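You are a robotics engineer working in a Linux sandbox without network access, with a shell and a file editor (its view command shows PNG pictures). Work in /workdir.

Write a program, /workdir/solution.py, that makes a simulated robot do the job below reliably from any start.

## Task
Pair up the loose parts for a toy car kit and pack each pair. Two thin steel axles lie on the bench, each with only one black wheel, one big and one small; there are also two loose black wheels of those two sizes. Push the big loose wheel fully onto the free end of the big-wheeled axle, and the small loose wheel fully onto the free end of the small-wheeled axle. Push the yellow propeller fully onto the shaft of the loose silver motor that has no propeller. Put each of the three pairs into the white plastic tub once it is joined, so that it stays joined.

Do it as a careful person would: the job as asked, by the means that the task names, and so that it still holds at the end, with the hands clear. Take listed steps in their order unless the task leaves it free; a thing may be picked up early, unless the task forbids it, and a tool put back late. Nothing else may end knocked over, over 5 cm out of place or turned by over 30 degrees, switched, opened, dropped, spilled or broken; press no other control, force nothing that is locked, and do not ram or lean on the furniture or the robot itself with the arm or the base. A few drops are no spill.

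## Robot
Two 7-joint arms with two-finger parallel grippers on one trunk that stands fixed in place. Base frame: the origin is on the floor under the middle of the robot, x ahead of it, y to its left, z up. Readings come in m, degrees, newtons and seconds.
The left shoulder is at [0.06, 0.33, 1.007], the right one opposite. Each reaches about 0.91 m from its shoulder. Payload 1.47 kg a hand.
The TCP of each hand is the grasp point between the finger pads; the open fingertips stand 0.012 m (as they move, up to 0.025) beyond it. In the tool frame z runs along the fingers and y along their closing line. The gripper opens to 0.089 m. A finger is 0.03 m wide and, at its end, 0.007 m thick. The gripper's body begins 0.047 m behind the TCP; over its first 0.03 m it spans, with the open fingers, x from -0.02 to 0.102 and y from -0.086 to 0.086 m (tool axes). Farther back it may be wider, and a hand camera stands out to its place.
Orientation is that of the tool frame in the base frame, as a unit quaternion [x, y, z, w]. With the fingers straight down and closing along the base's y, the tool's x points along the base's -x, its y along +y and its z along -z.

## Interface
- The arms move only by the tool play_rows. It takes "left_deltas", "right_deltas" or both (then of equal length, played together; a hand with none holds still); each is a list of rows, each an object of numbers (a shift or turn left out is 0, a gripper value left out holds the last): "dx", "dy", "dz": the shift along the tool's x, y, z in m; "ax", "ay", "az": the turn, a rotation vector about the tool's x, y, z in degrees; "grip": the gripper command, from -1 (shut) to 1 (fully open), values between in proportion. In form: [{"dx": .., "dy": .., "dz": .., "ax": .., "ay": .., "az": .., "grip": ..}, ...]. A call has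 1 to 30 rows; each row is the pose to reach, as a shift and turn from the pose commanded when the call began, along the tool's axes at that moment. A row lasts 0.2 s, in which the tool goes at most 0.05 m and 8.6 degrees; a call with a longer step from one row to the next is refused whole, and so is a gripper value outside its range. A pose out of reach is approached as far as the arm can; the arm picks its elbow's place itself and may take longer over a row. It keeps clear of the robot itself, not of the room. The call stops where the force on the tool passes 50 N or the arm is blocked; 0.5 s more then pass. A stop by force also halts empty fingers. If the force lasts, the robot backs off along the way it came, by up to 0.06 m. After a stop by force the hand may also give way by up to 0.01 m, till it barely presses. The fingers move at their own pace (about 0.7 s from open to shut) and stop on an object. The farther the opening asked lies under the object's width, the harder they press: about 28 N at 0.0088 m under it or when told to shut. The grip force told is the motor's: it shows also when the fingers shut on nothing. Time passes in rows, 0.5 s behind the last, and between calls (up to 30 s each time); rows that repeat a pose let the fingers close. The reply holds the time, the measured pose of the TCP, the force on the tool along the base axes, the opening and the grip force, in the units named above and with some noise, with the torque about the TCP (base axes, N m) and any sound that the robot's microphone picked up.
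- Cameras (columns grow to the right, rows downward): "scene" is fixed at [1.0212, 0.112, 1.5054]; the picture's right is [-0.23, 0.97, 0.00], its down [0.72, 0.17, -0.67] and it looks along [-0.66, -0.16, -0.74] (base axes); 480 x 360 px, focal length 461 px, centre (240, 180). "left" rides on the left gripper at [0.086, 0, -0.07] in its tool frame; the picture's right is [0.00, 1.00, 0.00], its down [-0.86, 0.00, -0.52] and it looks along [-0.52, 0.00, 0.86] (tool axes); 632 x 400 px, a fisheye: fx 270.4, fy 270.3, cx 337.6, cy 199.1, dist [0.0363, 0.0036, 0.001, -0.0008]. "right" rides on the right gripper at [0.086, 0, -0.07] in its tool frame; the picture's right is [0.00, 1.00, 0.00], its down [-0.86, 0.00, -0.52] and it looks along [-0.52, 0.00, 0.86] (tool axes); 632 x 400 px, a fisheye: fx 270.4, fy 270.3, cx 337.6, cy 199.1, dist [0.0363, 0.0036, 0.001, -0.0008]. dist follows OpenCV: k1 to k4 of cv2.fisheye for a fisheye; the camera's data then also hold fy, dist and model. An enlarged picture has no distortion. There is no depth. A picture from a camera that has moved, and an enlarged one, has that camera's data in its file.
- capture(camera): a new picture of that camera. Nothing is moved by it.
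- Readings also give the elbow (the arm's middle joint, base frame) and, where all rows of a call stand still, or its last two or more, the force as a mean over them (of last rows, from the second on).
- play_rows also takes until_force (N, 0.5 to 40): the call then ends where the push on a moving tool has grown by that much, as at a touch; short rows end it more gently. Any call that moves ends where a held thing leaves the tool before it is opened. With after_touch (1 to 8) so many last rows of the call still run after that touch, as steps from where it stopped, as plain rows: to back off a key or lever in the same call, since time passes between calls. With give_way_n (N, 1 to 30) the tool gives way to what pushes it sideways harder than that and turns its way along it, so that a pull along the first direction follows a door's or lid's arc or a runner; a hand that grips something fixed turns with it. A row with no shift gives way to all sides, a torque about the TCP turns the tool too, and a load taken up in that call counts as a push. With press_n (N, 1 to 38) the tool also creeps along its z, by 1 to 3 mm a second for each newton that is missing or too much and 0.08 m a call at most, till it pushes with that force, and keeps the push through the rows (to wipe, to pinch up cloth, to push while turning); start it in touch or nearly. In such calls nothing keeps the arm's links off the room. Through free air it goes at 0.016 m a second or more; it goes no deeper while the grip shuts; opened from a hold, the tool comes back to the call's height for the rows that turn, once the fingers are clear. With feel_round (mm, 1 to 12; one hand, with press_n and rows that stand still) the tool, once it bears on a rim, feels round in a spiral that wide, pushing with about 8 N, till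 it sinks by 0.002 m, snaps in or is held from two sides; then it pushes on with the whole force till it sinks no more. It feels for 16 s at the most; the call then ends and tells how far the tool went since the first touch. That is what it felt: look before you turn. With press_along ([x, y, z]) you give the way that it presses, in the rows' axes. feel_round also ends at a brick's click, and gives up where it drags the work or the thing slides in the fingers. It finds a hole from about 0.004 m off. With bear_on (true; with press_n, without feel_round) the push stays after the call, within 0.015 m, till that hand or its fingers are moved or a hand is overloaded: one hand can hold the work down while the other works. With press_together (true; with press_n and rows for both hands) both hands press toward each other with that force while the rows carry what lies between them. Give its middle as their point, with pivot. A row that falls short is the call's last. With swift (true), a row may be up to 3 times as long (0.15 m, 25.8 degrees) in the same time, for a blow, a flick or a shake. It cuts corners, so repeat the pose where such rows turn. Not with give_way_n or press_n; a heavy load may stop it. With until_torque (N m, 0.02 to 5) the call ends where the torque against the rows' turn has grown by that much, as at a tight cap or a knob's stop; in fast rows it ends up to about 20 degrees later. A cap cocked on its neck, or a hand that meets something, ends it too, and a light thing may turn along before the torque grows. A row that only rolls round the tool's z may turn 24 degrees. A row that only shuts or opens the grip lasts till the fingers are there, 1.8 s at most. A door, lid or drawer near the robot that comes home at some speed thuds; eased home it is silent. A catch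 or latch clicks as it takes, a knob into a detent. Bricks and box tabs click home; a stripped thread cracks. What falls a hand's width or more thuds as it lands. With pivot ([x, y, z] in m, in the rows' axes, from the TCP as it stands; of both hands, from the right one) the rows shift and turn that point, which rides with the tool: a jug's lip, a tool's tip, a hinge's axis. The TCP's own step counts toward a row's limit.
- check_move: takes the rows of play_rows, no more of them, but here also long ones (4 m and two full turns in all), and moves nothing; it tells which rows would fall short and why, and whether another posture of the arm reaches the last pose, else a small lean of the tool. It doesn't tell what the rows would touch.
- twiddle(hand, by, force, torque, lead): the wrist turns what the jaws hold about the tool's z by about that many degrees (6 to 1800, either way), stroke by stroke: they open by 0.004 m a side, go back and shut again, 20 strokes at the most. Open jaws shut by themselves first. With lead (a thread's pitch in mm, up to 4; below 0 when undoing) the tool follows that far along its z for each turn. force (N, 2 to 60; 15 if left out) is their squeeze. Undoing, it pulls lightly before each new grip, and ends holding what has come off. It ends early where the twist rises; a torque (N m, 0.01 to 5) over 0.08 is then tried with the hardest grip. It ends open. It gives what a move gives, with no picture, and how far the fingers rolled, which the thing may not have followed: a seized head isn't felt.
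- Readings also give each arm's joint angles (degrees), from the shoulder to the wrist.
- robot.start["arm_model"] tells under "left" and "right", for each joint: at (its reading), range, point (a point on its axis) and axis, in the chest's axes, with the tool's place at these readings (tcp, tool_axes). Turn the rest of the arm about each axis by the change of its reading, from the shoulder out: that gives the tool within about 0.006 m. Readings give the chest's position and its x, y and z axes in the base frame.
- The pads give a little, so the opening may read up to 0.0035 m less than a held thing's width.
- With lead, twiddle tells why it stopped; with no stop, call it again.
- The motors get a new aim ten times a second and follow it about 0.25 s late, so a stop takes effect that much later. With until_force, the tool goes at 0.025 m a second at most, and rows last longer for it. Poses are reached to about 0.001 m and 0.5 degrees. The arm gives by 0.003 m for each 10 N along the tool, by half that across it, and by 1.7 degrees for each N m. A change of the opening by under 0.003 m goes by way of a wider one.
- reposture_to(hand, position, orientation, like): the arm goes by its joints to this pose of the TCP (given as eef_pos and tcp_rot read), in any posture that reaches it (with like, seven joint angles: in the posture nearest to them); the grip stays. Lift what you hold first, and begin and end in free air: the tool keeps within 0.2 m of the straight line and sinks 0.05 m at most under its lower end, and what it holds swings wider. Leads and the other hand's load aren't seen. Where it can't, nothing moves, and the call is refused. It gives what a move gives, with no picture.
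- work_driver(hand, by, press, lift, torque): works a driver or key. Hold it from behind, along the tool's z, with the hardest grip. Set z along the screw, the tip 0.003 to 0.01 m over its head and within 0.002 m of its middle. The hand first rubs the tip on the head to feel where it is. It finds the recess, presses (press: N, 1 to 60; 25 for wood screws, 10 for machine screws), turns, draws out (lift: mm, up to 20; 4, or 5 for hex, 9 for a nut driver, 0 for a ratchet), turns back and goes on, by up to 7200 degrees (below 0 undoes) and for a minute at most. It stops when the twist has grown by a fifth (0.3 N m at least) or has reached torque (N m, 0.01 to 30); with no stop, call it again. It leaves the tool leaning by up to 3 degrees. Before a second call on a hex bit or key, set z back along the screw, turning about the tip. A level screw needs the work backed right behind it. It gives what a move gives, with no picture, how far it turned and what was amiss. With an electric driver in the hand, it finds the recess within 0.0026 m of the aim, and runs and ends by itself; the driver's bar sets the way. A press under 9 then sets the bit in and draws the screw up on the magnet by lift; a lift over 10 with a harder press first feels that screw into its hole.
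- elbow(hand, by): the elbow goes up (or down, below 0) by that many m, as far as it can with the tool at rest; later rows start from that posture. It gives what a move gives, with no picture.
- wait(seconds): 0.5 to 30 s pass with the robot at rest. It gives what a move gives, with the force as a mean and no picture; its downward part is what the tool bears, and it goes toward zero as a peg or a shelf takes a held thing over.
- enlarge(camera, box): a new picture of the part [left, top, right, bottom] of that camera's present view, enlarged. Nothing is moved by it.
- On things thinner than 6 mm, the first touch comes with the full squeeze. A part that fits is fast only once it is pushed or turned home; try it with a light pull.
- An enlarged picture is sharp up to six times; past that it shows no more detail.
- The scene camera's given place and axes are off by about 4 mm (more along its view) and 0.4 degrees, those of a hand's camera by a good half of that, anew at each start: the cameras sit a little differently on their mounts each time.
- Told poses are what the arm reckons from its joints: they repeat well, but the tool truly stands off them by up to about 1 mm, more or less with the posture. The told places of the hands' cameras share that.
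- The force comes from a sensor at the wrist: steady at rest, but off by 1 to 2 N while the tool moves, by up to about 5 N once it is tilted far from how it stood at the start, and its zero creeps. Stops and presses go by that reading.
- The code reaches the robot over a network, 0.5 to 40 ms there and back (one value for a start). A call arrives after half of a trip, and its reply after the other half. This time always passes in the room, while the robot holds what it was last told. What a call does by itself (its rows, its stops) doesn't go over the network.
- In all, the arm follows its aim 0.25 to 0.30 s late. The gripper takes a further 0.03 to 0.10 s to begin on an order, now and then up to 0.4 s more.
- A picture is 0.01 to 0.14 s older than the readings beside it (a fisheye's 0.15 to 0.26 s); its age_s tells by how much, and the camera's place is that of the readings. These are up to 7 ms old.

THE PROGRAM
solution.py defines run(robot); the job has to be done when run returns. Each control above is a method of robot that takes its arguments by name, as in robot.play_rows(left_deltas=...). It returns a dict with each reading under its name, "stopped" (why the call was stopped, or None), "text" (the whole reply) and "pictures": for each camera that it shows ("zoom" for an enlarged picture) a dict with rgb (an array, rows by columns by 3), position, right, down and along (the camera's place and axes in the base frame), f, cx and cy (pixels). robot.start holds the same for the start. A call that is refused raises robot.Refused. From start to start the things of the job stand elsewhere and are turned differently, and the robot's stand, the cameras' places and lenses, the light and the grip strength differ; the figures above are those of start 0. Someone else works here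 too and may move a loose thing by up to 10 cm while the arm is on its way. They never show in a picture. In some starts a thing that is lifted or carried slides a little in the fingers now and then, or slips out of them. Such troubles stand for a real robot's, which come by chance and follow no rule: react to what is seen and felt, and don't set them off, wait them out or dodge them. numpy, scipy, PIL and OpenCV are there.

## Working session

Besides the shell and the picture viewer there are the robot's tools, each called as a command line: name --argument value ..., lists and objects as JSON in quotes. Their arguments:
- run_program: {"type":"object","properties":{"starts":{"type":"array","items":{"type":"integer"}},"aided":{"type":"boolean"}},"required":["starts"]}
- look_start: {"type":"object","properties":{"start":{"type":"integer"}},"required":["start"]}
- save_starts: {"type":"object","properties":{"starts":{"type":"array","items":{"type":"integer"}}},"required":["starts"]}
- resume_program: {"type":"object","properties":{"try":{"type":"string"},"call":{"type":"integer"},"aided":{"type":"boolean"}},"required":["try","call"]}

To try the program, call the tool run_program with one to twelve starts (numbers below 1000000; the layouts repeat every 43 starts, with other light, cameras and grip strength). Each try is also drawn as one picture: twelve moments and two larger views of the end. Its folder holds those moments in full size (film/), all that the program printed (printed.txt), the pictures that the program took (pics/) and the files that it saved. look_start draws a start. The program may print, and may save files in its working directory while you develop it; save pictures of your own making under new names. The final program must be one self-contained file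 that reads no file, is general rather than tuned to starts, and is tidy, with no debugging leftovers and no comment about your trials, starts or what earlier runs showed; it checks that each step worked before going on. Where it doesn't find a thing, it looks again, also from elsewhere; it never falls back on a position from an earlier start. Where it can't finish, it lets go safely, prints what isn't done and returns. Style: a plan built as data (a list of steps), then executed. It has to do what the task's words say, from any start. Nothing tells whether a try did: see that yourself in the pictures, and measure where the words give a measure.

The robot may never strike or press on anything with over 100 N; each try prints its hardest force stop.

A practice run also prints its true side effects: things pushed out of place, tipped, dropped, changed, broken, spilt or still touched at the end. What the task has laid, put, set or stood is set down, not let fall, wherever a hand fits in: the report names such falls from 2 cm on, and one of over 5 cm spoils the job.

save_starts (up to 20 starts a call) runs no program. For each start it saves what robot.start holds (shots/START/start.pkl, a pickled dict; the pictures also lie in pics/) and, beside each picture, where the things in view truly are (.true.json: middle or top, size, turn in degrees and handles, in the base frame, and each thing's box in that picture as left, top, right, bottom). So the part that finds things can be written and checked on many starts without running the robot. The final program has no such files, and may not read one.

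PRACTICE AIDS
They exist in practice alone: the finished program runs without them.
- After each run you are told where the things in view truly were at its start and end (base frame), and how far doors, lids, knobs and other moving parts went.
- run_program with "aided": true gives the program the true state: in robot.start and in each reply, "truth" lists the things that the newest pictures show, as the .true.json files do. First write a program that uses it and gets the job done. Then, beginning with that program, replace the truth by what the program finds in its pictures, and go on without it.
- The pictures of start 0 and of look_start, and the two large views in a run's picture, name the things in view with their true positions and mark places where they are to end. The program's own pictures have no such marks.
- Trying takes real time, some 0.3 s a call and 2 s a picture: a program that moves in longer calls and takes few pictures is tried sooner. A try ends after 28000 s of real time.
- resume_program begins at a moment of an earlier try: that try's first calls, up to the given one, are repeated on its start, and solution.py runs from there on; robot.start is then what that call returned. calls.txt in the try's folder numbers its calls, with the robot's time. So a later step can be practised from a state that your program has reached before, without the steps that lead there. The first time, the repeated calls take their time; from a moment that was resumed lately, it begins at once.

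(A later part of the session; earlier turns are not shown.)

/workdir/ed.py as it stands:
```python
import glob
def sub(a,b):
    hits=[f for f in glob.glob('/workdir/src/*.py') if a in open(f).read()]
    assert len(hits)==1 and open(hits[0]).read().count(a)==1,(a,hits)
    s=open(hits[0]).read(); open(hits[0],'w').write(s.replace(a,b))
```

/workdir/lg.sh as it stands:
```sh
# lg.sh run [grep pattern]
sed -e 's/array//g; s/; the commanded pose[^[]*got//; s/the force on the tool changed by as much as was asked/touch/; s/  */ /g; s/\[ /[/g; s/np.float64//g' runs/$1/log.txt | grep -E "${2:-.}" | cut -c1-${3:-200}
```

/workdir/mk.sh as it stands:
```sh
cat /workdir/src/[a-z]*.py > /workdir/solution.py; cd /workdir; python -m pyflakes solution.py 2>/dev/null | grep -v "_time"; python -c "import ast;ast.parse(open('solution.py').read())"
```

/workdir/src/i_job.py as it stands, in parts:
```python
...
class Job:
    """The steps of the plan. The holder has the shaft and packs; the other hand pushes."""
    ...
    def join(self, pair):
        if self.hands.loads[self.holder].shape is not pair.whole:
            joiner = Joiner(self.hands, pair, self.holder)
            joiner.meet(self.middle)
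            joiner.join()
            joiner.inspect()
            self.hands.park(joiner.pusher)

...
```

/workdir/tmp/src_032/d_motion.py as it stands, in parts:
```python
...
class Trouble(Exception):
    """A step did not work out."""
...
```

```bash
cd /workdir && sh lg.sh 035_start41 "propeller'|take|TROUBLE|release|descend|middle" 120 | head -50; cp runs/035_start41/bare.png tmp/m.png
```

```text
[343] see d003 [649. 122.] [('propeller', ([644.7, 124.1, 787.9]), ([0., -0., 1.]))] [0.85] [('propeller', 1129, 0.99)]
[354] middle [660. 0. 0.]
[358] see d004 [645. 124.] [('propeller', ([644.7, 122.9, 787.4]), ([0.01, -0.02, 1. ]))] [0.84] [('propeller', 1147, 0.
[375] take left propeller None w 61.2 bench 779.8 (34, ([0.09, 0.82]), ([0.14, -1.26, 22.94]))
[378] TROUBLE stopped in row 5 (left hand): the held thing left the tool; the commanded pose is now the measured one ['<
[378] release [662.6 155.3 843.2] [-0.01 -0.04 -1. ] [0.4 -0.4 0.1] 0.0 stopped in row 5 (left hand): the held thing lef
[392] see d007 [675. 252.] [('propeller', ([669.5, 251.3, 787.6]), ([0. , -0.01, 1. ]))] [0.79] [('propeller', 1139, 0.9
[404] middle [650. 0. 0.]
[409] see d009 [669. 251.] [('propeller', ([671.6, 251. , 787.4]), ([0. , 0.02, 1. ]))] [0.8] [('propeller', 1173, 0.99)
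[420] take left propeller None w 61.2 bench 779.8 (34, ([-0.1 , 0.82]), ([0.68, -1.26, 23.01]))
[436] release [641.9 198.8 822.2] [0.12 -0.9 -0.41] [-1.5 0.1 0.5] 61.199999999999996 stopped in row 13 (left hand): tou
[447] see d010 [635. 209.] [('propeller', ([629.6, 207.7, 787.2]), ([-0. , 0.01, -1. ]))] [0.79] [('propeller', 1135, 0.
[457] middle [650. 0. 0.]
[461] see d011 [630. 208.] [('propeller', ([629. , 206. , 786.8]), ([-0.02, 0.03, -1. ]))] [0.78] [('propeller', 1214, 0
[473] take left propeller None w 60.8 bench 779.8 (34, ([-0.29, -0.77]), ([0.05, -1.26, 23.03]))
[484] release [652.1 198.2 823.7] [-0.32 -0.86 -0.41] [-1.8 0.9 1.9] 60.8 stopped in row 12 (left hand): touch
[494] see d012 [649. 212.] [('propeller', ([643.9, 211.8, 787.9]), ([0., -0., 1.]))] [0.8] [('propeller', 1143, 0.99)]
[502] middle [650. 0. 0.]
[508] see d013 [644. 212.] [('propeller', ([645.8, 211. , 787.5]), ([0.01, 0.02, 1. ]))] [0.81] [('propeller', 1177, 0.9
[519] take left propeller None w 60.8 bench 779.8 (34, ([-0.14, 0.82]), ([-0.21, -1.26, 23.55]))
[524] TROUBLE stopped in row 18 (left hand): the held thing left the tool; the commanded pose is now the measured one ['
[524] release [643.1 207.2 840.4] [0.03 -0.2 -0.98] [-1. 0.5 -0.4] 0.0 stopped in row 18 (left hand): the held thing lef
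[536] see d016 [650. 198.] [('propeller', ([644.6, 198.4, 788. ]), ([0., -0., 1.]))] [0.83] [('propeller', 1143, 0.99)]
[549] middle [650. 0. 0.]
[555] see d018 [645. 198.] [('propeller', ([646.4, 197.3, 787.4]), ([0. , 0.02, 1. ]))] [0.8] [('propeller', 1173, 0.99)
[566] take left propeller None w 61.2 bench 779.8 (34, ([-0.05, 0.83]), ([-0.06, -1.26, 23.35]))
[578] release [683.2 165.5 822.4] [0.76 0.51 -0.41] [-0.6 -1.2 -1.9] 61.199999999999996 stopped in row 14 (left hand): t
[592] see d019 [682. 151.] [('propeller', ([676.7, 152.8, 786.7]), ([0.01, -0. , -1. ]))] [0.8] [('propeller', 1141, 0.9
[602] middle [650. 0. 0.]
[605] see d020 [677. 153.] [('propeller', ([676.1, 151.4, 786.7]), ([-0.02, 0.03, -1. ]))] [0.79] [('propeller', 1198, 0
[616] take left propeller None w 60.8 bench 779.8 (34, ([-0.35, -0.75]), ([0.09, -1.26, 23.06]))
[632] release [638.3 158.2 821.8] [0.39 0.83 -0.4 ] [-0.2 -0.7 -1.8] 60.5 stopped in row 15 (left hand): touch
[644] see d021 [631. 144.] [('propeller', ([627.7, 145.8, 786.7]), ([-0. , -0.02, 1. ]))] [0.78] [('propeller', 1128, 0.
[654] middle [650. 0. 0.]
```

View /workdir/tmp/m.png

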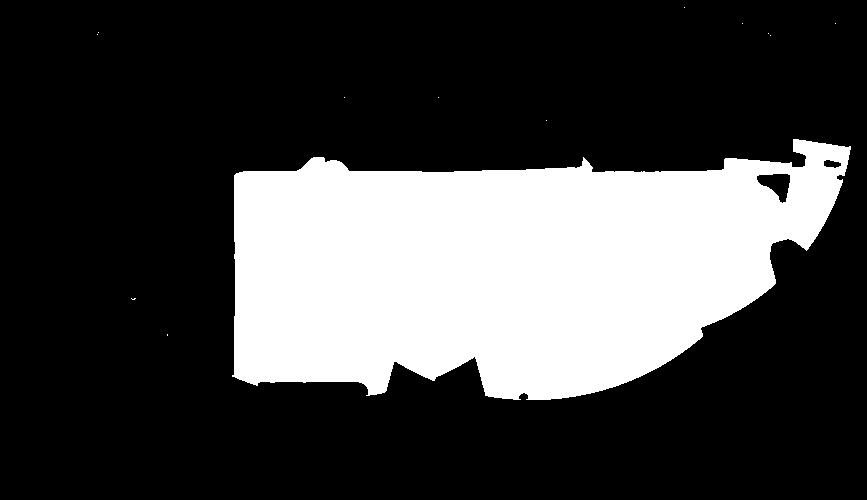

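```bash
cd /workdir && cat > e12.py <<'E'
from ed import sub
sub('''        except Trouble as trouble:
            print(f"{stage.goal}: {trouble}")''','''        except Exception as trouble:   # foreseen or not, the hands have to let go safely
            print(f"{stage.goal}: {trouble}")''')
sub("_T0 = Trouble.__init__","""import sys
_ca = Job.clear_away
def _clear(self):
    if sys.exc_info()[1] is not None and not isinstance(sys.exc_info()[1], Trouble): print('BUG', traceback.format_exc())
    _ca(self)
Job.clear_away = _clear
_T0 = Trouble.__init__""")
E
python e12.py; sh mk.sh; cp -r src tmp/src_035
```

```text
(no output)
```

run_program --starts '[86,87,88,89,90,91,92,93,94,95,96,97]' --aided true

```text
start 86: the program ran to its end; ended at 361 s after 239 calls; force stops 0; side effects: none; picture: runs/036_start86/film.png
truly, at the start (base frame, m): big wheel set middle [0.598, 0.1, 0.798], turned -90.0 degrees; tub for flat batteries middle [0.543, -0.204, 0.815], turned 92.0 degrees; small wheel set middle [0.647, -0.1, 0.794], turned -90.0 degrees; can motor middle [0.637, 0.22, 0.794], turned -90.0 degrees; small pull-off wheel middle [0.54, 0.2, 0.785], turned -90.0 degrees; big pull-off wheel middle [0.54, -0.02, 0.785], turned -90.0 degrees
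truly, at the end (base frame, m): big wheel set middle [0.564, -0.199, 0.8], turned 0.0 degrees; tub for flat batteries middle [0.542, -0.205, 0.815], turned 91.0 degrees; small wheel set middle [0.514, -0.198, 0.796], turned 3.0 degrees; can motor middle [0.533, -0.201, 0.804], turned -100.0 degrees; yellow propeller middle [0.51, -0.192, 0.814], turned -84.0 degrees; small pull-off wheel middle [0.513, -0.163, 0.796], turned -177.0 degrees; big pull-off wheel middle [0.563, -0.165, 0.8], turned 0.0 degrees; kitchen scale tare button middle [0.779, -0.29, 0.799], slid to -0.0 (shut 0.0, open 0.002); battery clip middle [0.803, 0.399, 0.806], turned -139.0 degrees
truly, parts that move: front car wheels turns from 0 (shut) to 360 (open) degrees: -0.1 at the start, -0.1 to -0.1 on the way, -0.1 at the end; rear car wheels turns from 0 (shut) to 360 (open) degrees: -0.1 at the start, -0.1 to -0.1 on the way, -0.1 at the end; pink car propeller turns from 0 (shut) to 360 (open) degrees: -0 at the start, -0 to -0 on the way, -0 at the end; red switch rocker turns from -12 (shut) to 12 (open) degrees: -12 at the start, -12 to -12 on the way, -12 at the end; battery test key slides from 0 (shut) to 3 (open) mm: -0 at the start, -0 to -0 on the way, -0 at the end; tester needle turns from 0 (shut) to 80 (open) degrees: 0 at the start, 0 to 0 on the way, 0 at the end; kitchen scale tare button slides from 0 (shut) to 2 (open) mm: -0 at the start, -0 to -0 on the way, -0 at the end; wired switch rocker turns from -12 (shut) to 12 (open) degrees: -12 at the start, -12 to -12 on the way, -12 at the end
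All three pairs are joined and lie in the tub.

start 87: the program ran to its end; ended at 485 s after 331 calls; force stops 0; side effects: none; picture: runs/036_start87/film.png
truly, at the start (base frame, m): big wheel set middle [0.598, 0.1, 0.798], turned -90.0 degrees; tub for flat batteries middle [0.583, -0.255, 0.815], turned -126.0 degrees; small wheel set middle [0.647, -0.1, 0.794], turned -90.0 degrees; can motor middle [0.637, 0.22, 0.794], turned -90.0 degrees; small pull-off wheel middle [0.54, 0.2, 0.785], turned -90.0 degrees; big pull-off wheel middle [0.54, -0.02, 0.785], turned -90.0 degrees
truly, at the end (base frame, m): big wheel set middle [0.572, -0.248, 0.8], turned -25.0 degrees; tub for flat batteries middle [0.583, -0.255, 0.815], turned -126.0 degrees; small wheel set middle [0.607, -0.263, 0.796], turned -36.0 degrees; can motor middle [0.588, -0.252, 0.812], turned -126.0 degrees; yellow propeller middle [0.57, -0.233, 0.811], turned -123.0 degrees; big pull-off wheel middle [0.586, -0.217, 0.8], turned -26.0 degrees; small pull-off wheel middle [0.627, -0.235, 0.796], turned -36.0 degrees; kitchen scale tare button middle [0.779, -0.29, 0.799], slid to -0.0 (shut 0.0, open 0.002); battery clip middle [0.803, 0.399, 0.806], turned -139.0 degrees
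truly, parts that move: front car wheels turns from 0 (shut) to 360 (open) degrees: -0.1 at the start, -0.1 to -0.1 on the way, -0.1 at the end; rear car wheels turns from 0 (shut) to 360 (open) degrees: -0.1 at the start, -0.1 to -0.1 on the way, -0.1 at the end; pink car propeller turns from 0 (shut) to 360 (open) degrees: -0 at the start, -0 to -0 on the way, -0 at the end; battery test key slides from 0 (shut) to 3 (open) mm: -0 at the start, -0 to -0 on the way, -0 at the end; red switch rocker turns from -12 (shut) to 12 (open) degrees: -12 at the start, -12 to -12 on the way, -12 at the end; tester needle turns from 0 (shut) to 80 (open) degrees: 0 at the start, 0 to 0 on the way, 0 at the end; kitchen scale tare button slides from 0 (shut) to 2 (open) mm: -0 at the start, -0 to -0 on the way, -0 at the end; wired switch rocker turns from -12 (shut) to 12 (open) degrees: -12 at the start, -12 to -12 on the way, -12 at the end
join and pack the motor with propeller: stopped in row 13 (right hand): the held thing left the tool; the commanded pose is now the measured one
join and pack the motor with propeller: stopped in row 2 (left hand): the held thing left the tool; the commanded pose is now the measured one
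All three pairs are joined and lie in the tub.

start 88: the program ran to its end; ended at 389 s after 247 calls; force stops 0; side effects: none; picture: runs/036_start88/film.png
truly, at the start (base frame, m): big wheel set middle [0.598, 0.15, 0.798], turned -90.0 degrees; tub for flat batteries middle [0.606, -0.212, 0.815], turned 156.0 degrees; small wheel set middle [0.647, -0.05, 0.794], turned -90.0 degrees; can motor middle [0.637, 0.27, 0.794], turned -90.0 degrees; big pull-off wheel middle [0.54, 0.03, 0.785], turned -90.0 degrees; small pull-off wheel middle [0.54, 0.25, 0.785], turned -90.0 degrees
truly, at the end (base frame, m): big wheel set middle [0.609, -0.194, 0.8], turned 66.0 degrees; tub for flat batteries middle [0.606, -0.212, 0.815], turned 156.0 degrees; small wheel set middle [0.593, -0.228, 0.796], turned 66.0 degrees; can motor middle [0.596, -0.216, 0.809], turned -25.0 degrees; yellow propeller middle [0.58, -0.237, 0.813], turned -16.0 degrees; small pull-off wheel middle [0.561, -0.214, 0.796], turned 66.0 degrees; big pull-off wheel middle [0.578, -0.18, 0.8], turned 66.0 degrees
truly, parts that move: front car wheels turns from 0 (shut) to 360 (open) degrees: -0.1 at the start, -0.1 to -0.1 on the way, -0.1 at the end; rear car wheels turns from 0 (shut) to 360 (open) degrees: -0.1 at the start, -0.1 to -0.1 on the way, -0.1 at the end; pink car propeller turns from 0 (shut) to 360 (open) degrees: -0 at the start, -0 to -0 on the way, -0 at the end; battery test key slides from 0 (shut) to 3 (open) mm: -0 at the start, -0 to -0 on the way, -0 at the end; tester needle turns from 0 (shut) to 80 (open) degrees: 0 at the start, 0 to 0 on the way, 0 at the end; red switch rocker turns from -12 (shut) to 12 (open) degrees: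 -12 at the start, -12 to -12 on the way, -12 at the end; kitchen scale tare button slides from 0 (shut) to 2 (open) mm: -0 at the start, -0 to -0 on the way, -0 at the end; wired switch rocker turns from -12 (shut) to 12 (open) degrees: -12 at the start, -12 to -12 on the way, -12 at the end
All three pairs are joined and lie in the tub.

start 89: the program ran to its end; ended at 382 s after 247 calls; force stops 0; side effects: none; picture: runs/036_start89/film.png
truly, at the start (base frame, m): big wheel set middle [0.648, 0.15, 0.798], turned -90.0 degrees; tub for flat batteries middle [0.723, -0.225, 0.815], turned 76.0 degrees; small wheel set middle [0.698, -0.05, 0.794], turned -90.0 degrees; can motor middle [0.687, 0.27, 0.794], turned -90.0 degrees; big pull-off wheel middle [0.59, 0.03, 0.785], turned -90.0 degrees
truly, at the end (base frame, m): big wheel set middle [0.708, -0.222, 0.8], turned -11.0 degrees; tub for flat batteries middle [0.723, -0.225, 0.815], turned 76.0 degrees; small wheel set middle [0.742, -0.225, 0.796], turned -13.0 degrees; can motor middle [0.726, -0.221, 0.812], turned -110.0 degrees; yellow propeller middle [0.703, -0.212, 0.819], turned -118.0 degrees; big pull-off wheel middle [0.715, -0.188, 0.8], turned -11.0 degrees; small pull-off wheel middle [0.75, -0.192, 0.796], turned -13.0 degrees
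truly, parts that move: front car wheels turns from 0 (shut) to 360 (open) degrees: -0.1 at the start, -0.1 to -0.1 on the way, -0.1 at the end; rear car wheels turns from 0 (shut) to 360 (open) degrees: -0.1 at the start, -0.1 to -0.1 on the way, -0.1 at the end; pink car propeller turns from 0 (shut) to 360 (open) degrees: -0 at the start, -0 to -0 on the way, -0 at the end; battery test key slides from 0 (shut) to 3 (open) mm: -0 at the start, -0 to -0 on the way, -0 at the end; red switch rocker turns from -12 (shut) to 12 (open) degrees: -12 at the start, -12 to -12 on the way, -12 at the end; kitchen scale tare button slides from 0 (shut) to 2 (open) mm: -0 at the start, -0 to -0 on the way, -0 at the end; wired switch rocker turns from -12 (shut) to 12 (open) degrees: -12 at the start, -12 to -12 on the way, -12 at the end
All three pairs are joined and lie in the tub.

start 90: the program ran to its end; ended at 384 s after 248 calls; force stops 0; side effects: none; picture: runs/036_start90/film.png
truly, at the start (base frame, m): big wheel set middle [0.598, 0.1, 0.798], turned -90.0 degrees; tub for flat batteries middle [0.542, -0.256, 0.815], turned -19.0 degrees; small wheel set middle [0.647, -0.1, 0.794], turned -90.0 degrees; can motor middle [0.637, 0.22, 0.794], turned -90.0 degrees; small pull-off wheel middle [0.54, 0.2, 0.785], turned -90.0 degrees; big pull-off wheel middle [0.54, -0.02, 0.785], turned -90.0 degrees
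truly, at the end (base frame, m): big wheel set middle [0.552, -0.234, 0.8], turned 70.0 degrees; tub for flat batteries middle [0.543, -0.256, 0.815], turned -19.0 degrees; small wheel set middle [0.535, -0.269, 0.796], turned 78.0 degrees; can motor middle [0.542, -0.256, 0.809], turned -22.0 degrees; yellow propeller middle [0.528, -0.278, 0.812], turned -16.0 degrees; small pull-off wheel middle [0.502, -0.262, 0.796], turned 78.0 degrees; big pull-off wheel middle [0.52, -0.223, 0.8], turned 70.0 degrees; kitchen scale tare button middle [0.779, -0.29, 0.799], slid to -0.0 (shut 0.0, open 0.002); battery clip middle [0.803, 0.399, 0.806], turned -139.0 degrees
truly, parts that move: front car wheels turns from 0 (shut) to 360 (open) degrees: -0.1 at the start, -0.1 to -0.1 on the way, -0.1 at the end; rear car wheels turns from 0 (shut) to 360 (open) degrees: -0.1 at the start, -0.1 to -0.1 on the way, -0.1 at the end; pink car propeller turns from 0 (shut) to 360 (open) degrees: -0 at the start, -0 to -0 on the way, -0 at the end; red switch rocker turns from -12 (shut) to 12 (open) degrees: -12 at the start, -12 to -12 on the way, -12 at the end; battery test key slides from 0 (shut) to 3 (open) mm: -0 at the start, -0 to -0 on the way, -0 at the end; tester needle turns from 0 (shut) to 80 (open) degrees: 0 at the start, 0 to 0 on the way, 0 at the end; kitchen scale tare button slides from 0 (shut) to 2 (open) mm: -0 at the start, -0 to -0 on the way, -0 at the end; wired switch rocker turns from -12 (shut) to 12 (open) degrees: -12 at the start, -12 to -12 on the way, -12 at the end
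All three pairs are joined and lie in the tub.

start 91: the program ran to its end; ended at 398 s after 251 calls; force stops 0; side effects: none; picture: runs/036_start91/film.png
truly, at the start (base frame, m): big wheel set middle [0.648, 0.1, 0.798], turned -90.0 degrees; tub for flat batteries middle [0.719, -0.22, 0.815], turned 80.0 degrees; small wheel set middle [0.697, -0.1, 0.794], turned -90.0 degrees; can motor middle [0.687, 0.22, 0.794], turned -90.0 degrees; small pull-off wheel middle [0.59, 0.2, 0.785], turned -90.0 degrees; big pull-off wheel middle [0.59, -0.02, 0.785], turned -90.0 degrees
truly, at the end (base frame, m): big wheel set middle [0.706, -0.219, 0.8], turned -4.0 degrees; tub for flat batteries middle [0.719, -0.22, 0.815], turned 80.0 degrees; small wheel set middle [0.741, -0.217, 0.796], turned -9.0 degrees; can motor middle [0.725, -0.214, 0.812], turned -100.0 degrees; yellow propeller middle [0.7, -0.209, 0.819], turned -109.0 degrees; big pull-off wheel middle [0.708, -0.184, 0.8], turned -5.0 degrees; small pull-off wheel middle [0.747, -0.183, 0.796], turned -9.0 degrees
truly, parts that move: front car wheels turns from 0 (shut) to 360 (open) degrees: -0.1 at the start, -0.1 to -0.1 on the way, -0.1 at the end; rear car wheels turns from 0 (shut) to 360 (open) degrees: -0.1 at the start, -0.1 to -0.1 on the way, -0.1 at the end; pink car propeller turns from 0 (shut) to 360 (open) degrees: -0 at the start, -0 to -0 on the way, -0 at the end; battery test key slides from 0 (shut) to 3 (open) mm: -0 at the start, -0 to -0 on the way, -0 at the end; red switch rocker turns from -12 (shut) to 12 (open) degrees: -12 at the start, -12 to -12 on the way, -12 at the end; kitchen scale tare button slides from 0 (shut) to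 2 (open) mm: -0 at the start, -0 to -0 on the way, -0 at the end; wired switch rocker turns from -12 (shut) to 12 (open) degrees: -12 at the start, -12 to -12 on the way, -12 at the end
All three pairs are joined and lie in the tub.

start 92: the program ran to its end; ended at 412 s after 278 calls; force stops 0; side effects: none; picture: runs/036_start92/film.png
truly, at the start (base frame, m): big wheel set middle [0.548, 0.1, 0.798], turned -90.0 degrees; tub for flat batteries middle [0.605, -0.296, 0.815], turned 111.0 degrees; small wheel set middle [0.597, -0.1, 0.794], turned -90.0 degrees; can motor middle [0.587, 0.22, 0.794], turned -90.0 degrees; big pull-off wheel middle [0.49, -0.02, 0.785], turned -90.0 degrees; small pull-off wheel middle [0.49, 0.2, 0.785], turned -90.0 degrees; yellow propeller middle [0.632, 0.005, 0.785], turned -90.0 degrees; kitchen scale tare button middle [0.729, -0.29, 0.799], slid to -0.0 (shut 0.0, open 0.002)
truly, at the end (base frame, m): big wheel set middle [0.619, -0.283, 0.8], turned 21.0 degrees; tub for flat batteries middle [0.605, -0.296, 0.815], turned 111.0 degrees; small wheel set middle [0.59, -0.299, 0.796], turned 22.0 degrees; can motor middle [0.605, -0.287, 0.814], turned 108.0 degrees; yellow propeller middle [0.579, -0.29, 0.811], turned -76.0 degrees; small pull-off wheel middle [0.577, -0.267, 0.797], turned 22.0 degrees; big pull-off wheel middle [0.606, -0.251, 0.8], turned 21.0 degrees; kitchen scale tare button middle [0.729, -0.29, 0.799], slid to -0.0 (shut 0.0, open 0.002); front car wheels middle [0.754, 0.387, 0.794], turned to -0.1 degrees (shut 0.0, open 360.0); fan car middle [0.774, 0.367, 0.82], turned -139.0 degrees; rear car wheels middle [0.784, 0.36, 0.798], turned to -0.1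 degrees (shut 0.0, open 360.0); pink car propeller middle [0.81, 0.341, 0.831], turned to -0.0 degrees (shut 0.0, open 360.0)
truly, parts that move: kitchen scale tare button slides from 0 (shut) to 2 (open) mm: -0 at the start, -0 to -0 on the way, -0 at the end; red switch rocker turns from -12 (shut) to 12 (open) degrees: -12 at the start, -12 to -12 on the way, -12 at the end; battery test key slides from 0 (shut) to 3 (open) mm: -0 at the start, -0 to -0 on the way, -0 at the end; pink car propeller turns from 0 (shut) to 360 (open) degrees: -0 at the start, -0 to -0 on the way, -0 at the end; front car wheels turns from 0 (shut) to 360 (open) degrees: -0.1 at the start, -0.1 to -0.1 on the way, -0.1 at the end; rear car wheels turns from 0 (shut) to 360 (open) degrees: -0.1 at the start, -0.1 to -0.1 on the way, -0.1 at the end; tester needle turns from 0 (shut) to 80 (open) degrees: 0 at the start, 0 to 0 on the way, 0 at the end; wired switch rocker turns from -12 (shut) to 12 (open) degrees: -12 at the start, -12 to -12 on the way, -12 at the end
join and pack the motor with propeller: the motor is no longer where it was
All three pairs are joined and lie in the tub.

start 93: the program ran to its end; ended at 379 s after 242 calls; force stops 0; side effects: none; picture: runs/036_start93/film.png
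truly, at the start (base frame, m): big wheel set middle [0.598, 0.05, 0.798], turned -90.0 degrees; tub for flat batteries middle [0.563, -0.247, 0.815], turned -172.0 degrees; small wheel set middle [0.648, -0.15, 0.794], turned -90.0 degrees; can motor middle [0.637, 0.17, 0.794], turned -90.0 degrees; big pull-off wheel middle [0.54, -0.07, 0.785], turned -90.0 degrees; small pull-off wheel middle [0.54, 0.15, 0.785], turned -90.0 degrees
truly, at the end (base frame, m): big wheel set middle [0.559, -0.225, 0.8], turned 99.0 degrees; tub for flat batteries middle [0.564, -0.249, 0.815], turned -172.0 degrees; small wheel set middle [0.56, -0.27, 0.796], turned 103.0 degrees; can motor middle [0.56, -0.252, 0.808], turned -1.0 degrees; small pull-off wheel middle [0.527, -0.277, 0.796], turned 102.0 degrees; yellow propeller middle [0.561, -0.277, 0.818], turned -65.0 degrees; big pull-off wheel middle [0.525, -0.23, 0.8], turned 99.0 degrees; kitchen scale tare button middle [0.779, -0.34, 0.799], slid to -0.0 (shut 0.0, open 0.002); battery clip middle [0.803, 0.349, 0.806], turned -139.0 degrees
truly, parts that move: front car wheels turns from 0 (shut) to 360 (open) degrees: -0.1 at the start, -0.1 to -0.1 on the way, -0.1 at the end; rear car wheels turns from 0 (shut) to 360 (open) degrees: -0.1 at the start, -0.1 to -0.1 on the way, -0.1 at the end; pink car propeller turns from 0 (shut) to 360 (open) degrees: -0 at the start, -0 to -0 on the way, -0 at the end; red switch rocker turns from -12 (shut) to 12 (open) degrees: -12 at the start, -12 to -12 on the way, -12 at the end; battery test key slides from 0 (shut) to 3 (open) mm: -0 at the start, -0 to -0 on the way, -0 at the end; kitchen scale tare button slides from 0 (shut) to 2 (open) mm: -0 at the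 start, -0 to -0 on the way, -0 at the end; tester needle turns from 0 (shut) to 80 (open) degrees: 0 at the start, 0 to 0 on the way, 0 at the end; wired switch rocker turns from -12 (shut) to 12 (open) degrees: -12 at the start, -12 to -12 on the way, -12 at the end
All three pairs are joined and lie in the tub.

start 94: the program ran to its end; ended at 386 s after 253 calls; force stops 0; side effects: none; picture: runs/036_start94/film.png
truly, at the start (base frame, m): big wheel set middle [0.598, 0.05, 0.798], turned -90.0 degrees; tub for flat batteries middle [0.58, -0.316, 0.815], turned 42.0 degrees; small wheel set middle [0.647, -0.15, 0.794], turned -90.0 degrees; can motor middle [0.637, 0.17, 0.794], turned -90.0 degrees; big pull-off wheel middle [0.54, -0.07, 0.785], turned -90.0 degrees; small pull-off wheel middle [0.54, 0.15, 0.785], turned -90.0 degrees
truly, at the end (base frame, m): big wheel set middle [0.572, -0.3, 0.8], turned -49.0 degrees; tub for flat batteries middle [0.58, -0.316, 0.815], turned 42.0 degrees; small wheel set middle [0.596, -0.327, 0.796], turned -48.0 degrees; can motor middle [0.591, -0.315, 0.809], turned 42.0 degrees; yellow propeller middle [0.608, -0.333, 0.818], turned 1.0 degrees; big pull-off wheel middle [0.598, -0.278, 0.8], turned -49.0 degrees; small pull-off wheel middle [0.622, -0.304, 0.796], turned -48.0 degrees; kitchen scale tare button middle [0.779, -0.34, 0.799], slid to -0.0 (shut 0.0, open 0.002); battery clip middle [0.803, 0.349, 0.806], turned -139.0 degrees
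truly, parts that move: red switch rocker turns from -12 (shut) to 12 (open) degrees: -12 at the start, -12 to -12 on the way, -12 at the end; front car wheels turns from 0 (shut) to 360 (open) degrees: -0.1 at the start, -0.1 to -0.1 on the way, -0.1 at the end; rear car wheels turns from 0 (shut) to 360 (open) degrees: -0.1 at the start, -0.1 to -0.1 on the way, -0.1 at the end; pink car propeller turns from 0 (shut) to 360 (open) degrees: -0 at the start, -0 to -0 on the way, -0 at the end; battery test key slides from 0 (shut) to 3 (open) mm: -0 at the start, -0 to -0 on the way, -0 at the end; kitchen scale tare button slides from 0 (shut) to 2 (open) mm: -0 at the start, -0 to -0 on the way, -0 at the end; tester needle turns from 0 (shut) to 80 (open) degrees: 0 at the start, 0 to 0 on the way, 0 at the end; wired switch rocker turns from -12 (shut) to 12 (open) degrees: -12 at the start, -12 to -12 on the way, -12 at the end
All three pairs are joined and lie in the tub.

start 95: the program ran to its end; ended at 475 s after 302 calls; force stops 0; side effects: none; picture: runs/036_start95/film.png
truly, at the start (base frame, m): big wheel set middle [0.598, 0.05, 0.798], turned -90.0 degrees; tub for flat batteries middle [0.624, -0.261, 0.815], turned -121.0 degrees; small wheel set middle [0.648, -0.15, 0.794], turned -90.0 degrees; can motor middle [0.637, 0.17, 0.794], turned -90.0 degrees; small pull-off wheel middle [0.54, 0.15, 0.785], turned -90.0 degrees; big pull-off wheel middle [0.54, -0.07, 0.785], turned -90.0 degrees
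truly, at the end (base frame, m): big wheel set middle [0.61, -0.247, 0.8], turned -27.0 degrees; tub for flat batteries middle [0.624, -0.261, 0.815], turned -121.0 degrees; small wheel set middle [0.643, -0.262, 0.796], turned -23.0 degrees; can motor middle [0.633, -0.253, 0.812], turned 57.0 degrees; yellow propeller middle [0.657, -0.263, 0.807], turned -120.0 degrees; big pull-off wheel middle [0.626, -0.216, 0.8], turned -27.0 degrees; small pull-off wheel middle [0.656, -0.23, 0.796], turned -23.0 degrees; kitchen scale tare button middle [0.779, -0.34, 0.799], slid to -0.0 (shut 0.0, open 0.002); battery clip middle [0.803, 0.349, 0.806], turned -139.0 degrees
truly, parts that move: front car wheels turns from 0 (shut) to 360 (open) degrees: -0.1 at the start, -0.1 to -0.1 on the way, -0.1 at the end; rear car wheels turns from 0 (shut) to 360 (open) degrees: -0.1 at the start, -0.1 to -0.1 on the way, -0.1 at the end; pink car propeller turns from 0 (shut) to 360 (open) degrees: -0 at the start, -0 to -0 on the way, -0 at the end; red switch rocker turns from -12 (shut) to 12 (open) degrees: -12 at the start, -12 to -12 on the way, -12 at the end; battery test key slides from 0 (shut) to 3 (open) mm: -0 at the start, -0 to -0 on the way, -0 at the end; kitchen scale tare button slides from 0 (shut) to 2 (open) mm: -0 at the start, -0 to -0 on the way, -0 at the end; tester needle turns from 0 (shut) to 80 (open) degrees: 0 at the start, 0 to 0 on the way, 0 at the end; wired switch rocker turns from -12 (shut) to 12 (open) degrees: -12 at the start, -12 to -12 on the way, -12 at the end
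join and pack the motor with propeller: stopped in row 7 (right hand): the held thing left the tool; the commanded pose is now the measured one
All three pairs are joined and lie in the tub.

start 96: the program ran to its end; ended at 426 s after 289 calls; force stops 0; side effects: none; picture: runs/036_start96/film.png
truly, at the start (base frame, m): big wheel set middle [0.548, 0.05, 0.798], turned -90.0 degrees; tub for flat batteries middle [0.611, -0.305, 0.815], turned 99.0 degrees; small wheel set middle [0.598, -0.15, 0.794], turned -90.0 degrees; can motor middle [0.587, 0.17, 0.794], turned -90.0 degrees; small pull-off wheel middle [0.49, 0.15, 0.785], turned -90.0 degrees; big pull-off wheel middle [0.49, -0.07, 0.785], turned -90.0 degrees; yellow propeller middle [0.632, -0.045, 0.785], turned -90.0 degrees
truly, at the end (base frame, m): big wheel set middle [0.634, -0.295, 0.8], turned 9.0 degrees; tub for flat batteries middle [0.611, -0.305, 0.815], turned 99.0 degrees; small wheel set middle [0.601, -0.302, 0.797], turned 12.0 degrees; can motor middle [0.612, -0.296, 0.813], turned -84.0 degrees; yellow propeller middle [0.586, -0.295, 0.809], turned -87.0 degrees; small pull-off wheel middle [0.594, -0.269, 0.797], turned 12.0 degrees; big pull-off wheel middle [0.629, -0.26, 0.8], turned 9.0 degrees; kitchen scale tare button middle [0.729, -0.34, 0.799], slid to -0.0 (shut 0.0, open 0.002); battery clip middle [0.753, 0.349, 0.806], turned -139.0 degrees; front car wheels middle [0.754, 0.337, 0.794], turned to -0.1 degrees (shut 0.0, open 360.0); fan car middle [0.774, 0.317, 0.82], turned -139.0 degrees; wired rocker switch middle [0.777, 0.418, 0.787], turned -151.0 degrees; rear car wheels middle [0.784, 0.311, 0.798], turned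 to -0.1 degrees (shut 0.0, open 360.0)
truly, parts that move: pink car propeller turns from 0 (shut) to 360 (open) degrees: -0 at the start, -0 to -0 on the way, -0 at the end; front car wheels turns from 0 (shut) to 360 (open) degrees: -0.1 at the start, -0.1 to -0.1 on the way, -0.1 at the end; rear car wheels turns from 0 (shut) to 360 (open) degrees: -0.1 at the start, -0.1 to -0.1 on the way, -0.1 at the end; battery test key slides from 0 (shut) to 3 (open) mm: -0 at the start, -0 to -0 on the way, -0 at the end; red switch rocker turns from -12 (shut) to 12 (open) degrees: -12 at the start, -12 to -12 on the way, -12 at the end; tester needle turns from 0 (shut) to 80 (open) degrees: 0 at the start, 0 to 0 on the way, 0 at the end; kitchen scale tare button slides from 0 (shut) to 2 (open) mm: -0 at the start, -0 to -0 on the way, -0 at the end; wired switch rocker turns from -12 (shut) to 12 (open) degrees: -12 at the start, -12 to -12 on the way, -12 at the end
join and pack the motor with propeller: stopped in row 10 (left hand): the held thing left the tool; the commanded pose is now the measured one
All three pairs are joined and lie in the tub.

start 97: the program ran to its end; ended at 389 s after 247 calls; force stops 0; side effects: none; picture: runs/036_start97/film.png
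truly, at the start (base frame, m): big wheel set middle [0.648, 0.1, 0.798], turned -90.0 degrees; tub for flat batteries middle [0.671, -0.27, 0.815], turned 44.0 degrees; small wheel set middle [0.698, -0.1, 0.794], turned -90.0 degrees; can motor middle [0.687, 0.22, 0.794], turned -90.0 degrees; small pull-off wheel middle [0.59, 0.2, 0.785], turned -90.0 degrees; big pull-off wheel middle [0.59, -0.02, 0.785], turned -90.0 degrees
truly, at the end (base frame, m): big wheel set middle [0.665, -0.257, 0.8], turned -46.0 degrees; tub for flat batteries middle [0.671, -0.27, 0.815], turned 44.0 degrees; small wheel set middle [0.686, -0.288, 0.796], turned 137.0 degrees; can motor middle [0.681, -0.275, 0.81], turned 42.0 degrees; small pull-off wheel middle [0.662, -0.313, 0.796], turned -43.0 degrees; yellow propeller middle [0.698, -0.294, 0.818], turned 16.0 degrees; big pull-off wheel middle [0.69, -0.233, 0.8], turned -46.0 degrees
truly, parts that move: front car wheels turns from 0 (shut) to 360 (open) degrees: -0.1 at the start, -0.1 to -0.1 on the way, -0.1 at the end; rear car wheels turns from 0 (shut) to 360 (open) degrees: -0.1 at the start, -0.1 to -0.1 on the way, -0.1 at the end; pink car propeller turns from 0 (shut) to 360 (open) degrees: -0 at the start, -0 to -0 on the way, -0 at the end; battery test key slides from 0 (shut) to 3 (open) mm: -0 at the start, -0 to -0 on the way, -0 at the end; red switch rocker turns from -12 (shut) to 12 (open) degrees: -12 at the start, -12 to -12 on the way, -12 at the end; kitchen scale tare button slides from 0 (shut) to 2 (open) mm: -0 at the start, -0 to -0 on the way, -0 at the end; wired switch rocker turns from -12 (shut) to 12 (open) degrees: -12 at the start, -12 to -12 on the way, -12 at the end
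All three pairs are joined and lie in the tub.
```

```bash
cd /workdir && cat > tmp/marg.py <<'E'
import glob,re,collections,sys
V=collections.defaultdict(list)
for f in sorted(glob.glob('runs/0*_start*/log.txt')):
    run=f.split('/')[1]
    if int(run[:3]) not in (28,32,36) : continue
    probes=0
    for l in open(f):
        l=re.sub(r'array|np.float64','',l); dn=(re.search(r'd\d\d\d',l) or [''])[0]
        add=lambda k,v:V[k].append((float(v),run[4:].replace('start','')+':'+dn[1:]))
        if m:=re.search(r'cal \w+ .*\[([\d.]+)\]$',l): add('cal>.5',m[1])
        if m:=re.search(r' tub d\d+ (\w+) .*\[([\d.]+)\]$',l): add('tub>.42 '+m[1],m[2])
        if m:=re.search(r" see .*?\[\('([\w -]+)', \(\[\s*([-\d.]+).*?\] \[([\d.]+)\] \[\('[^']*', \d+, ([\d.]+)",l): add('see>.45 '+m[1],m[3]); add('clean>.7 '+m[1],m[4]); add('-x '+m[1],-float(m[2]))
        elif m:=re.search(r" see .*?\] \[\] (\S+) \[\('[^']*', \d+, ([-\d.]+)",l): add('-rejected clean',-float(m[2]))
        if m:=re.search(r"\| \[([\d. ]+)\] n\d+ .*\| \[([\d. ]+)\] n",l):
            if 'measure' in l: add('measure>.45',min(map(float,(m[1]+' '+m[2]).split())))
        if m:=re.search(r'inspect d\d+ \[([\d.]+)',l): add('inspect>.45',m[1])
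        if m:=re.search(r'yellow ([\d.]+)',l): add('yellow>60',m[1])
        if ' probe ' in l: probes+=1
        if ' press ' in l: add('-probes',-probes); probes=0
        if m:=re.search(r'middle \[([\d.]+)',l): V['middle'].append((float(m[1]),run[4:]))
print('middle',sorted(set(V.pop('middle'))))
for k in sorted(V): print(k,len(V[k]),' '.join(f'{abs(a):g}({b})' for a,b in sorted(V[k])[:4]))
E
python tmp/marg.py; grep -h "survey" runs/03[26]*/log.txt | grep -oE "\| \[[0-9.]+\] n" | tr -d '|[]n ' | sort -n | head -12 | tr '\n' ' '; echo; for f in runs/03[26]*/log.txt; do grep -A2 "pack " $f | grep survey | head -2 | sed -E 's/.*\| \[([0-9.]+)\] n.*/\1/' | tr '\n' ' '; done
```

```text
middle [(520.0, 'start92'), (520.0, 'start96'), (540.0, 'start96'), (550.0, 'start96'), (570.0, 'start87'), (570.0, 'start95'), (580.0, 'start93'), (580.0, 'start96'), (590.0, 'start86'), (600.0, 'start86'), (610.0, 'start89'), (610.0, 'start91'), (610.0, 'start94'), (620.0, 'start89'), (630.0, 'start88'), (630.0, 'start90'), (630.0, 'start93'), (630.0, 'start94'), (630.0, 'start95'), (630.0, 'start97'), (640.0, 'start87'), (640.0, 'start88'), (640.0, 'start90'), (650.0, 'start86'), (650.0, 'start87'), (660.0, 'start91'), (660.0, 'start97')]
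-probes 81 81(41:) 4(31:) 4(95:) 3(25:)
-rejected clean 22 0.81(30:007) 0.81(30:038) 0.81(35:007) 0.81(35:032)
-x big loose wheel 54 591.7(89:002) 591.5(91:008) 591(41:002) 590.7(97:008)
-x big-wheeled axle 54 619.8(89:004) 619.3(41:004) 618.8(39:004) 618.8(97:003)
-x motor 108 692.2(89:006) 691.5(41:006) 691.4(97:025) 690.5(91:005)
-x motor with propeller 10 650.4(35:031) 649.6(35:034) 587.5(25:044) 584.2(25:046)
-x propeller 84 731.1(89:007) 730.9(89:026) 730.5(41:008) 730.4(41:026)
-x small loose wheel 54 592.7(91:016) 591.9(97:016) 591.2(41:016) 590.4(89:003)
-x small-wheeled axle 57 731(96:034) 730.8(96:007) 670.2(89:005) 669.2(41:005)
cal>.5 54 0.62(34:) 0.65(39:) 0.65(91:) 0.67(41:)
clean>.7 big loose wheel 54 0.98(88:009) 0.98(89:009) 0.99(21:008) 0.99(25:008)
clean>.7 big-wheeled axle 54 0.92(33:010) 0.93(30:011) 0.93(38:010) 0.93(40:010)
clean>.7 motor 108 0.8(89:006) 0.81(34:005) 0.83(88:005) 0.83(90:005)
clean>.7 motor with propeller 10 0.86(25:046) 0.87(21:050) 0.88(21:046) 0.89(21:054)
clean>.7 propeller 84 0.97(21:035) 0.97(30:036) 0.97(41:031) 0.97(41:037)
clean>.7 small loose wheel 54 0.99(21:002) 0.99(21:018) 0.99(25:002) 0.99(25:017)
clean>.7 small-wheeled axle 57 0.79(96:007) 0.8(96:034) 0.89(33:019) 0.9(86:018)
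inspect>.45 81 0.78(31:016) 0.79(31:025) 0.79(42:013) 0.79(42:021)
measure>.45 159 0.63(96:042) 0.64(41:081) 0.64(41:083) 0.64(91:028)
see>.45 big loose wheel 54 0.77(37:001) 0.78(29:008) 0.81(91:008) 0.82(39:009)
see>.45 big-wheeled axle 54 0.65(36:010) 0.67(21:003) 0.67(95:009) 0.68(29:003)
see>.45 motor 108 0.55(87:026) 0.57(35:025) 0.58(21:033) 0.59(29:033)
see>.45 motor with propeller 10 0.46(25:046) 0.49(21:046) 0.53(21:050) 0.53(21:054)
see>.45 propeller 84 0.67(89:007) 0.67(89:026) 0.69(91:006) 0.71(39:007)
see>.45 small loose wheel 54 0.73(94:002) 0.75(87:002) 0.77(31:002) 0.77(96:002)
see>.45 small-wheeled axle 57 0.51(96:007) 0.52(96:034) 0.6(21:004) 0.62(29:004)
tub>.42 False 12 0.15(31:008) 0.23(41:027) 0.24(41:033) 0.24(41:044)
tub>.42 True 209 0.57(29:015) 0.58(29:007) 0.58(95:007) 0.59(38:013)
yellow>60 27 222.75(93:) 231.75(21:) 236.25(88:) 238.5(40:)
0.41 0.42 0.48 0.51 0.53 0.54 0.55 0.55 0.55 0.56 0.58 0.58 
0.81 0.6 0.77 0.67 0.8 0.79 0.83 0.6 0.68 0.67 0.72 0.7 0.84 0.72 0.83 0.78 0.84 0.85 0.86 0.83 0.81 0.78 0.74 0.71 0.78 0.73 0.76 0.79 0.79 0.58 0.78 0.74 0.78 0.8 0.85 0.79 0.82 0.78 0.78 0.71 0.82 0.66 
```

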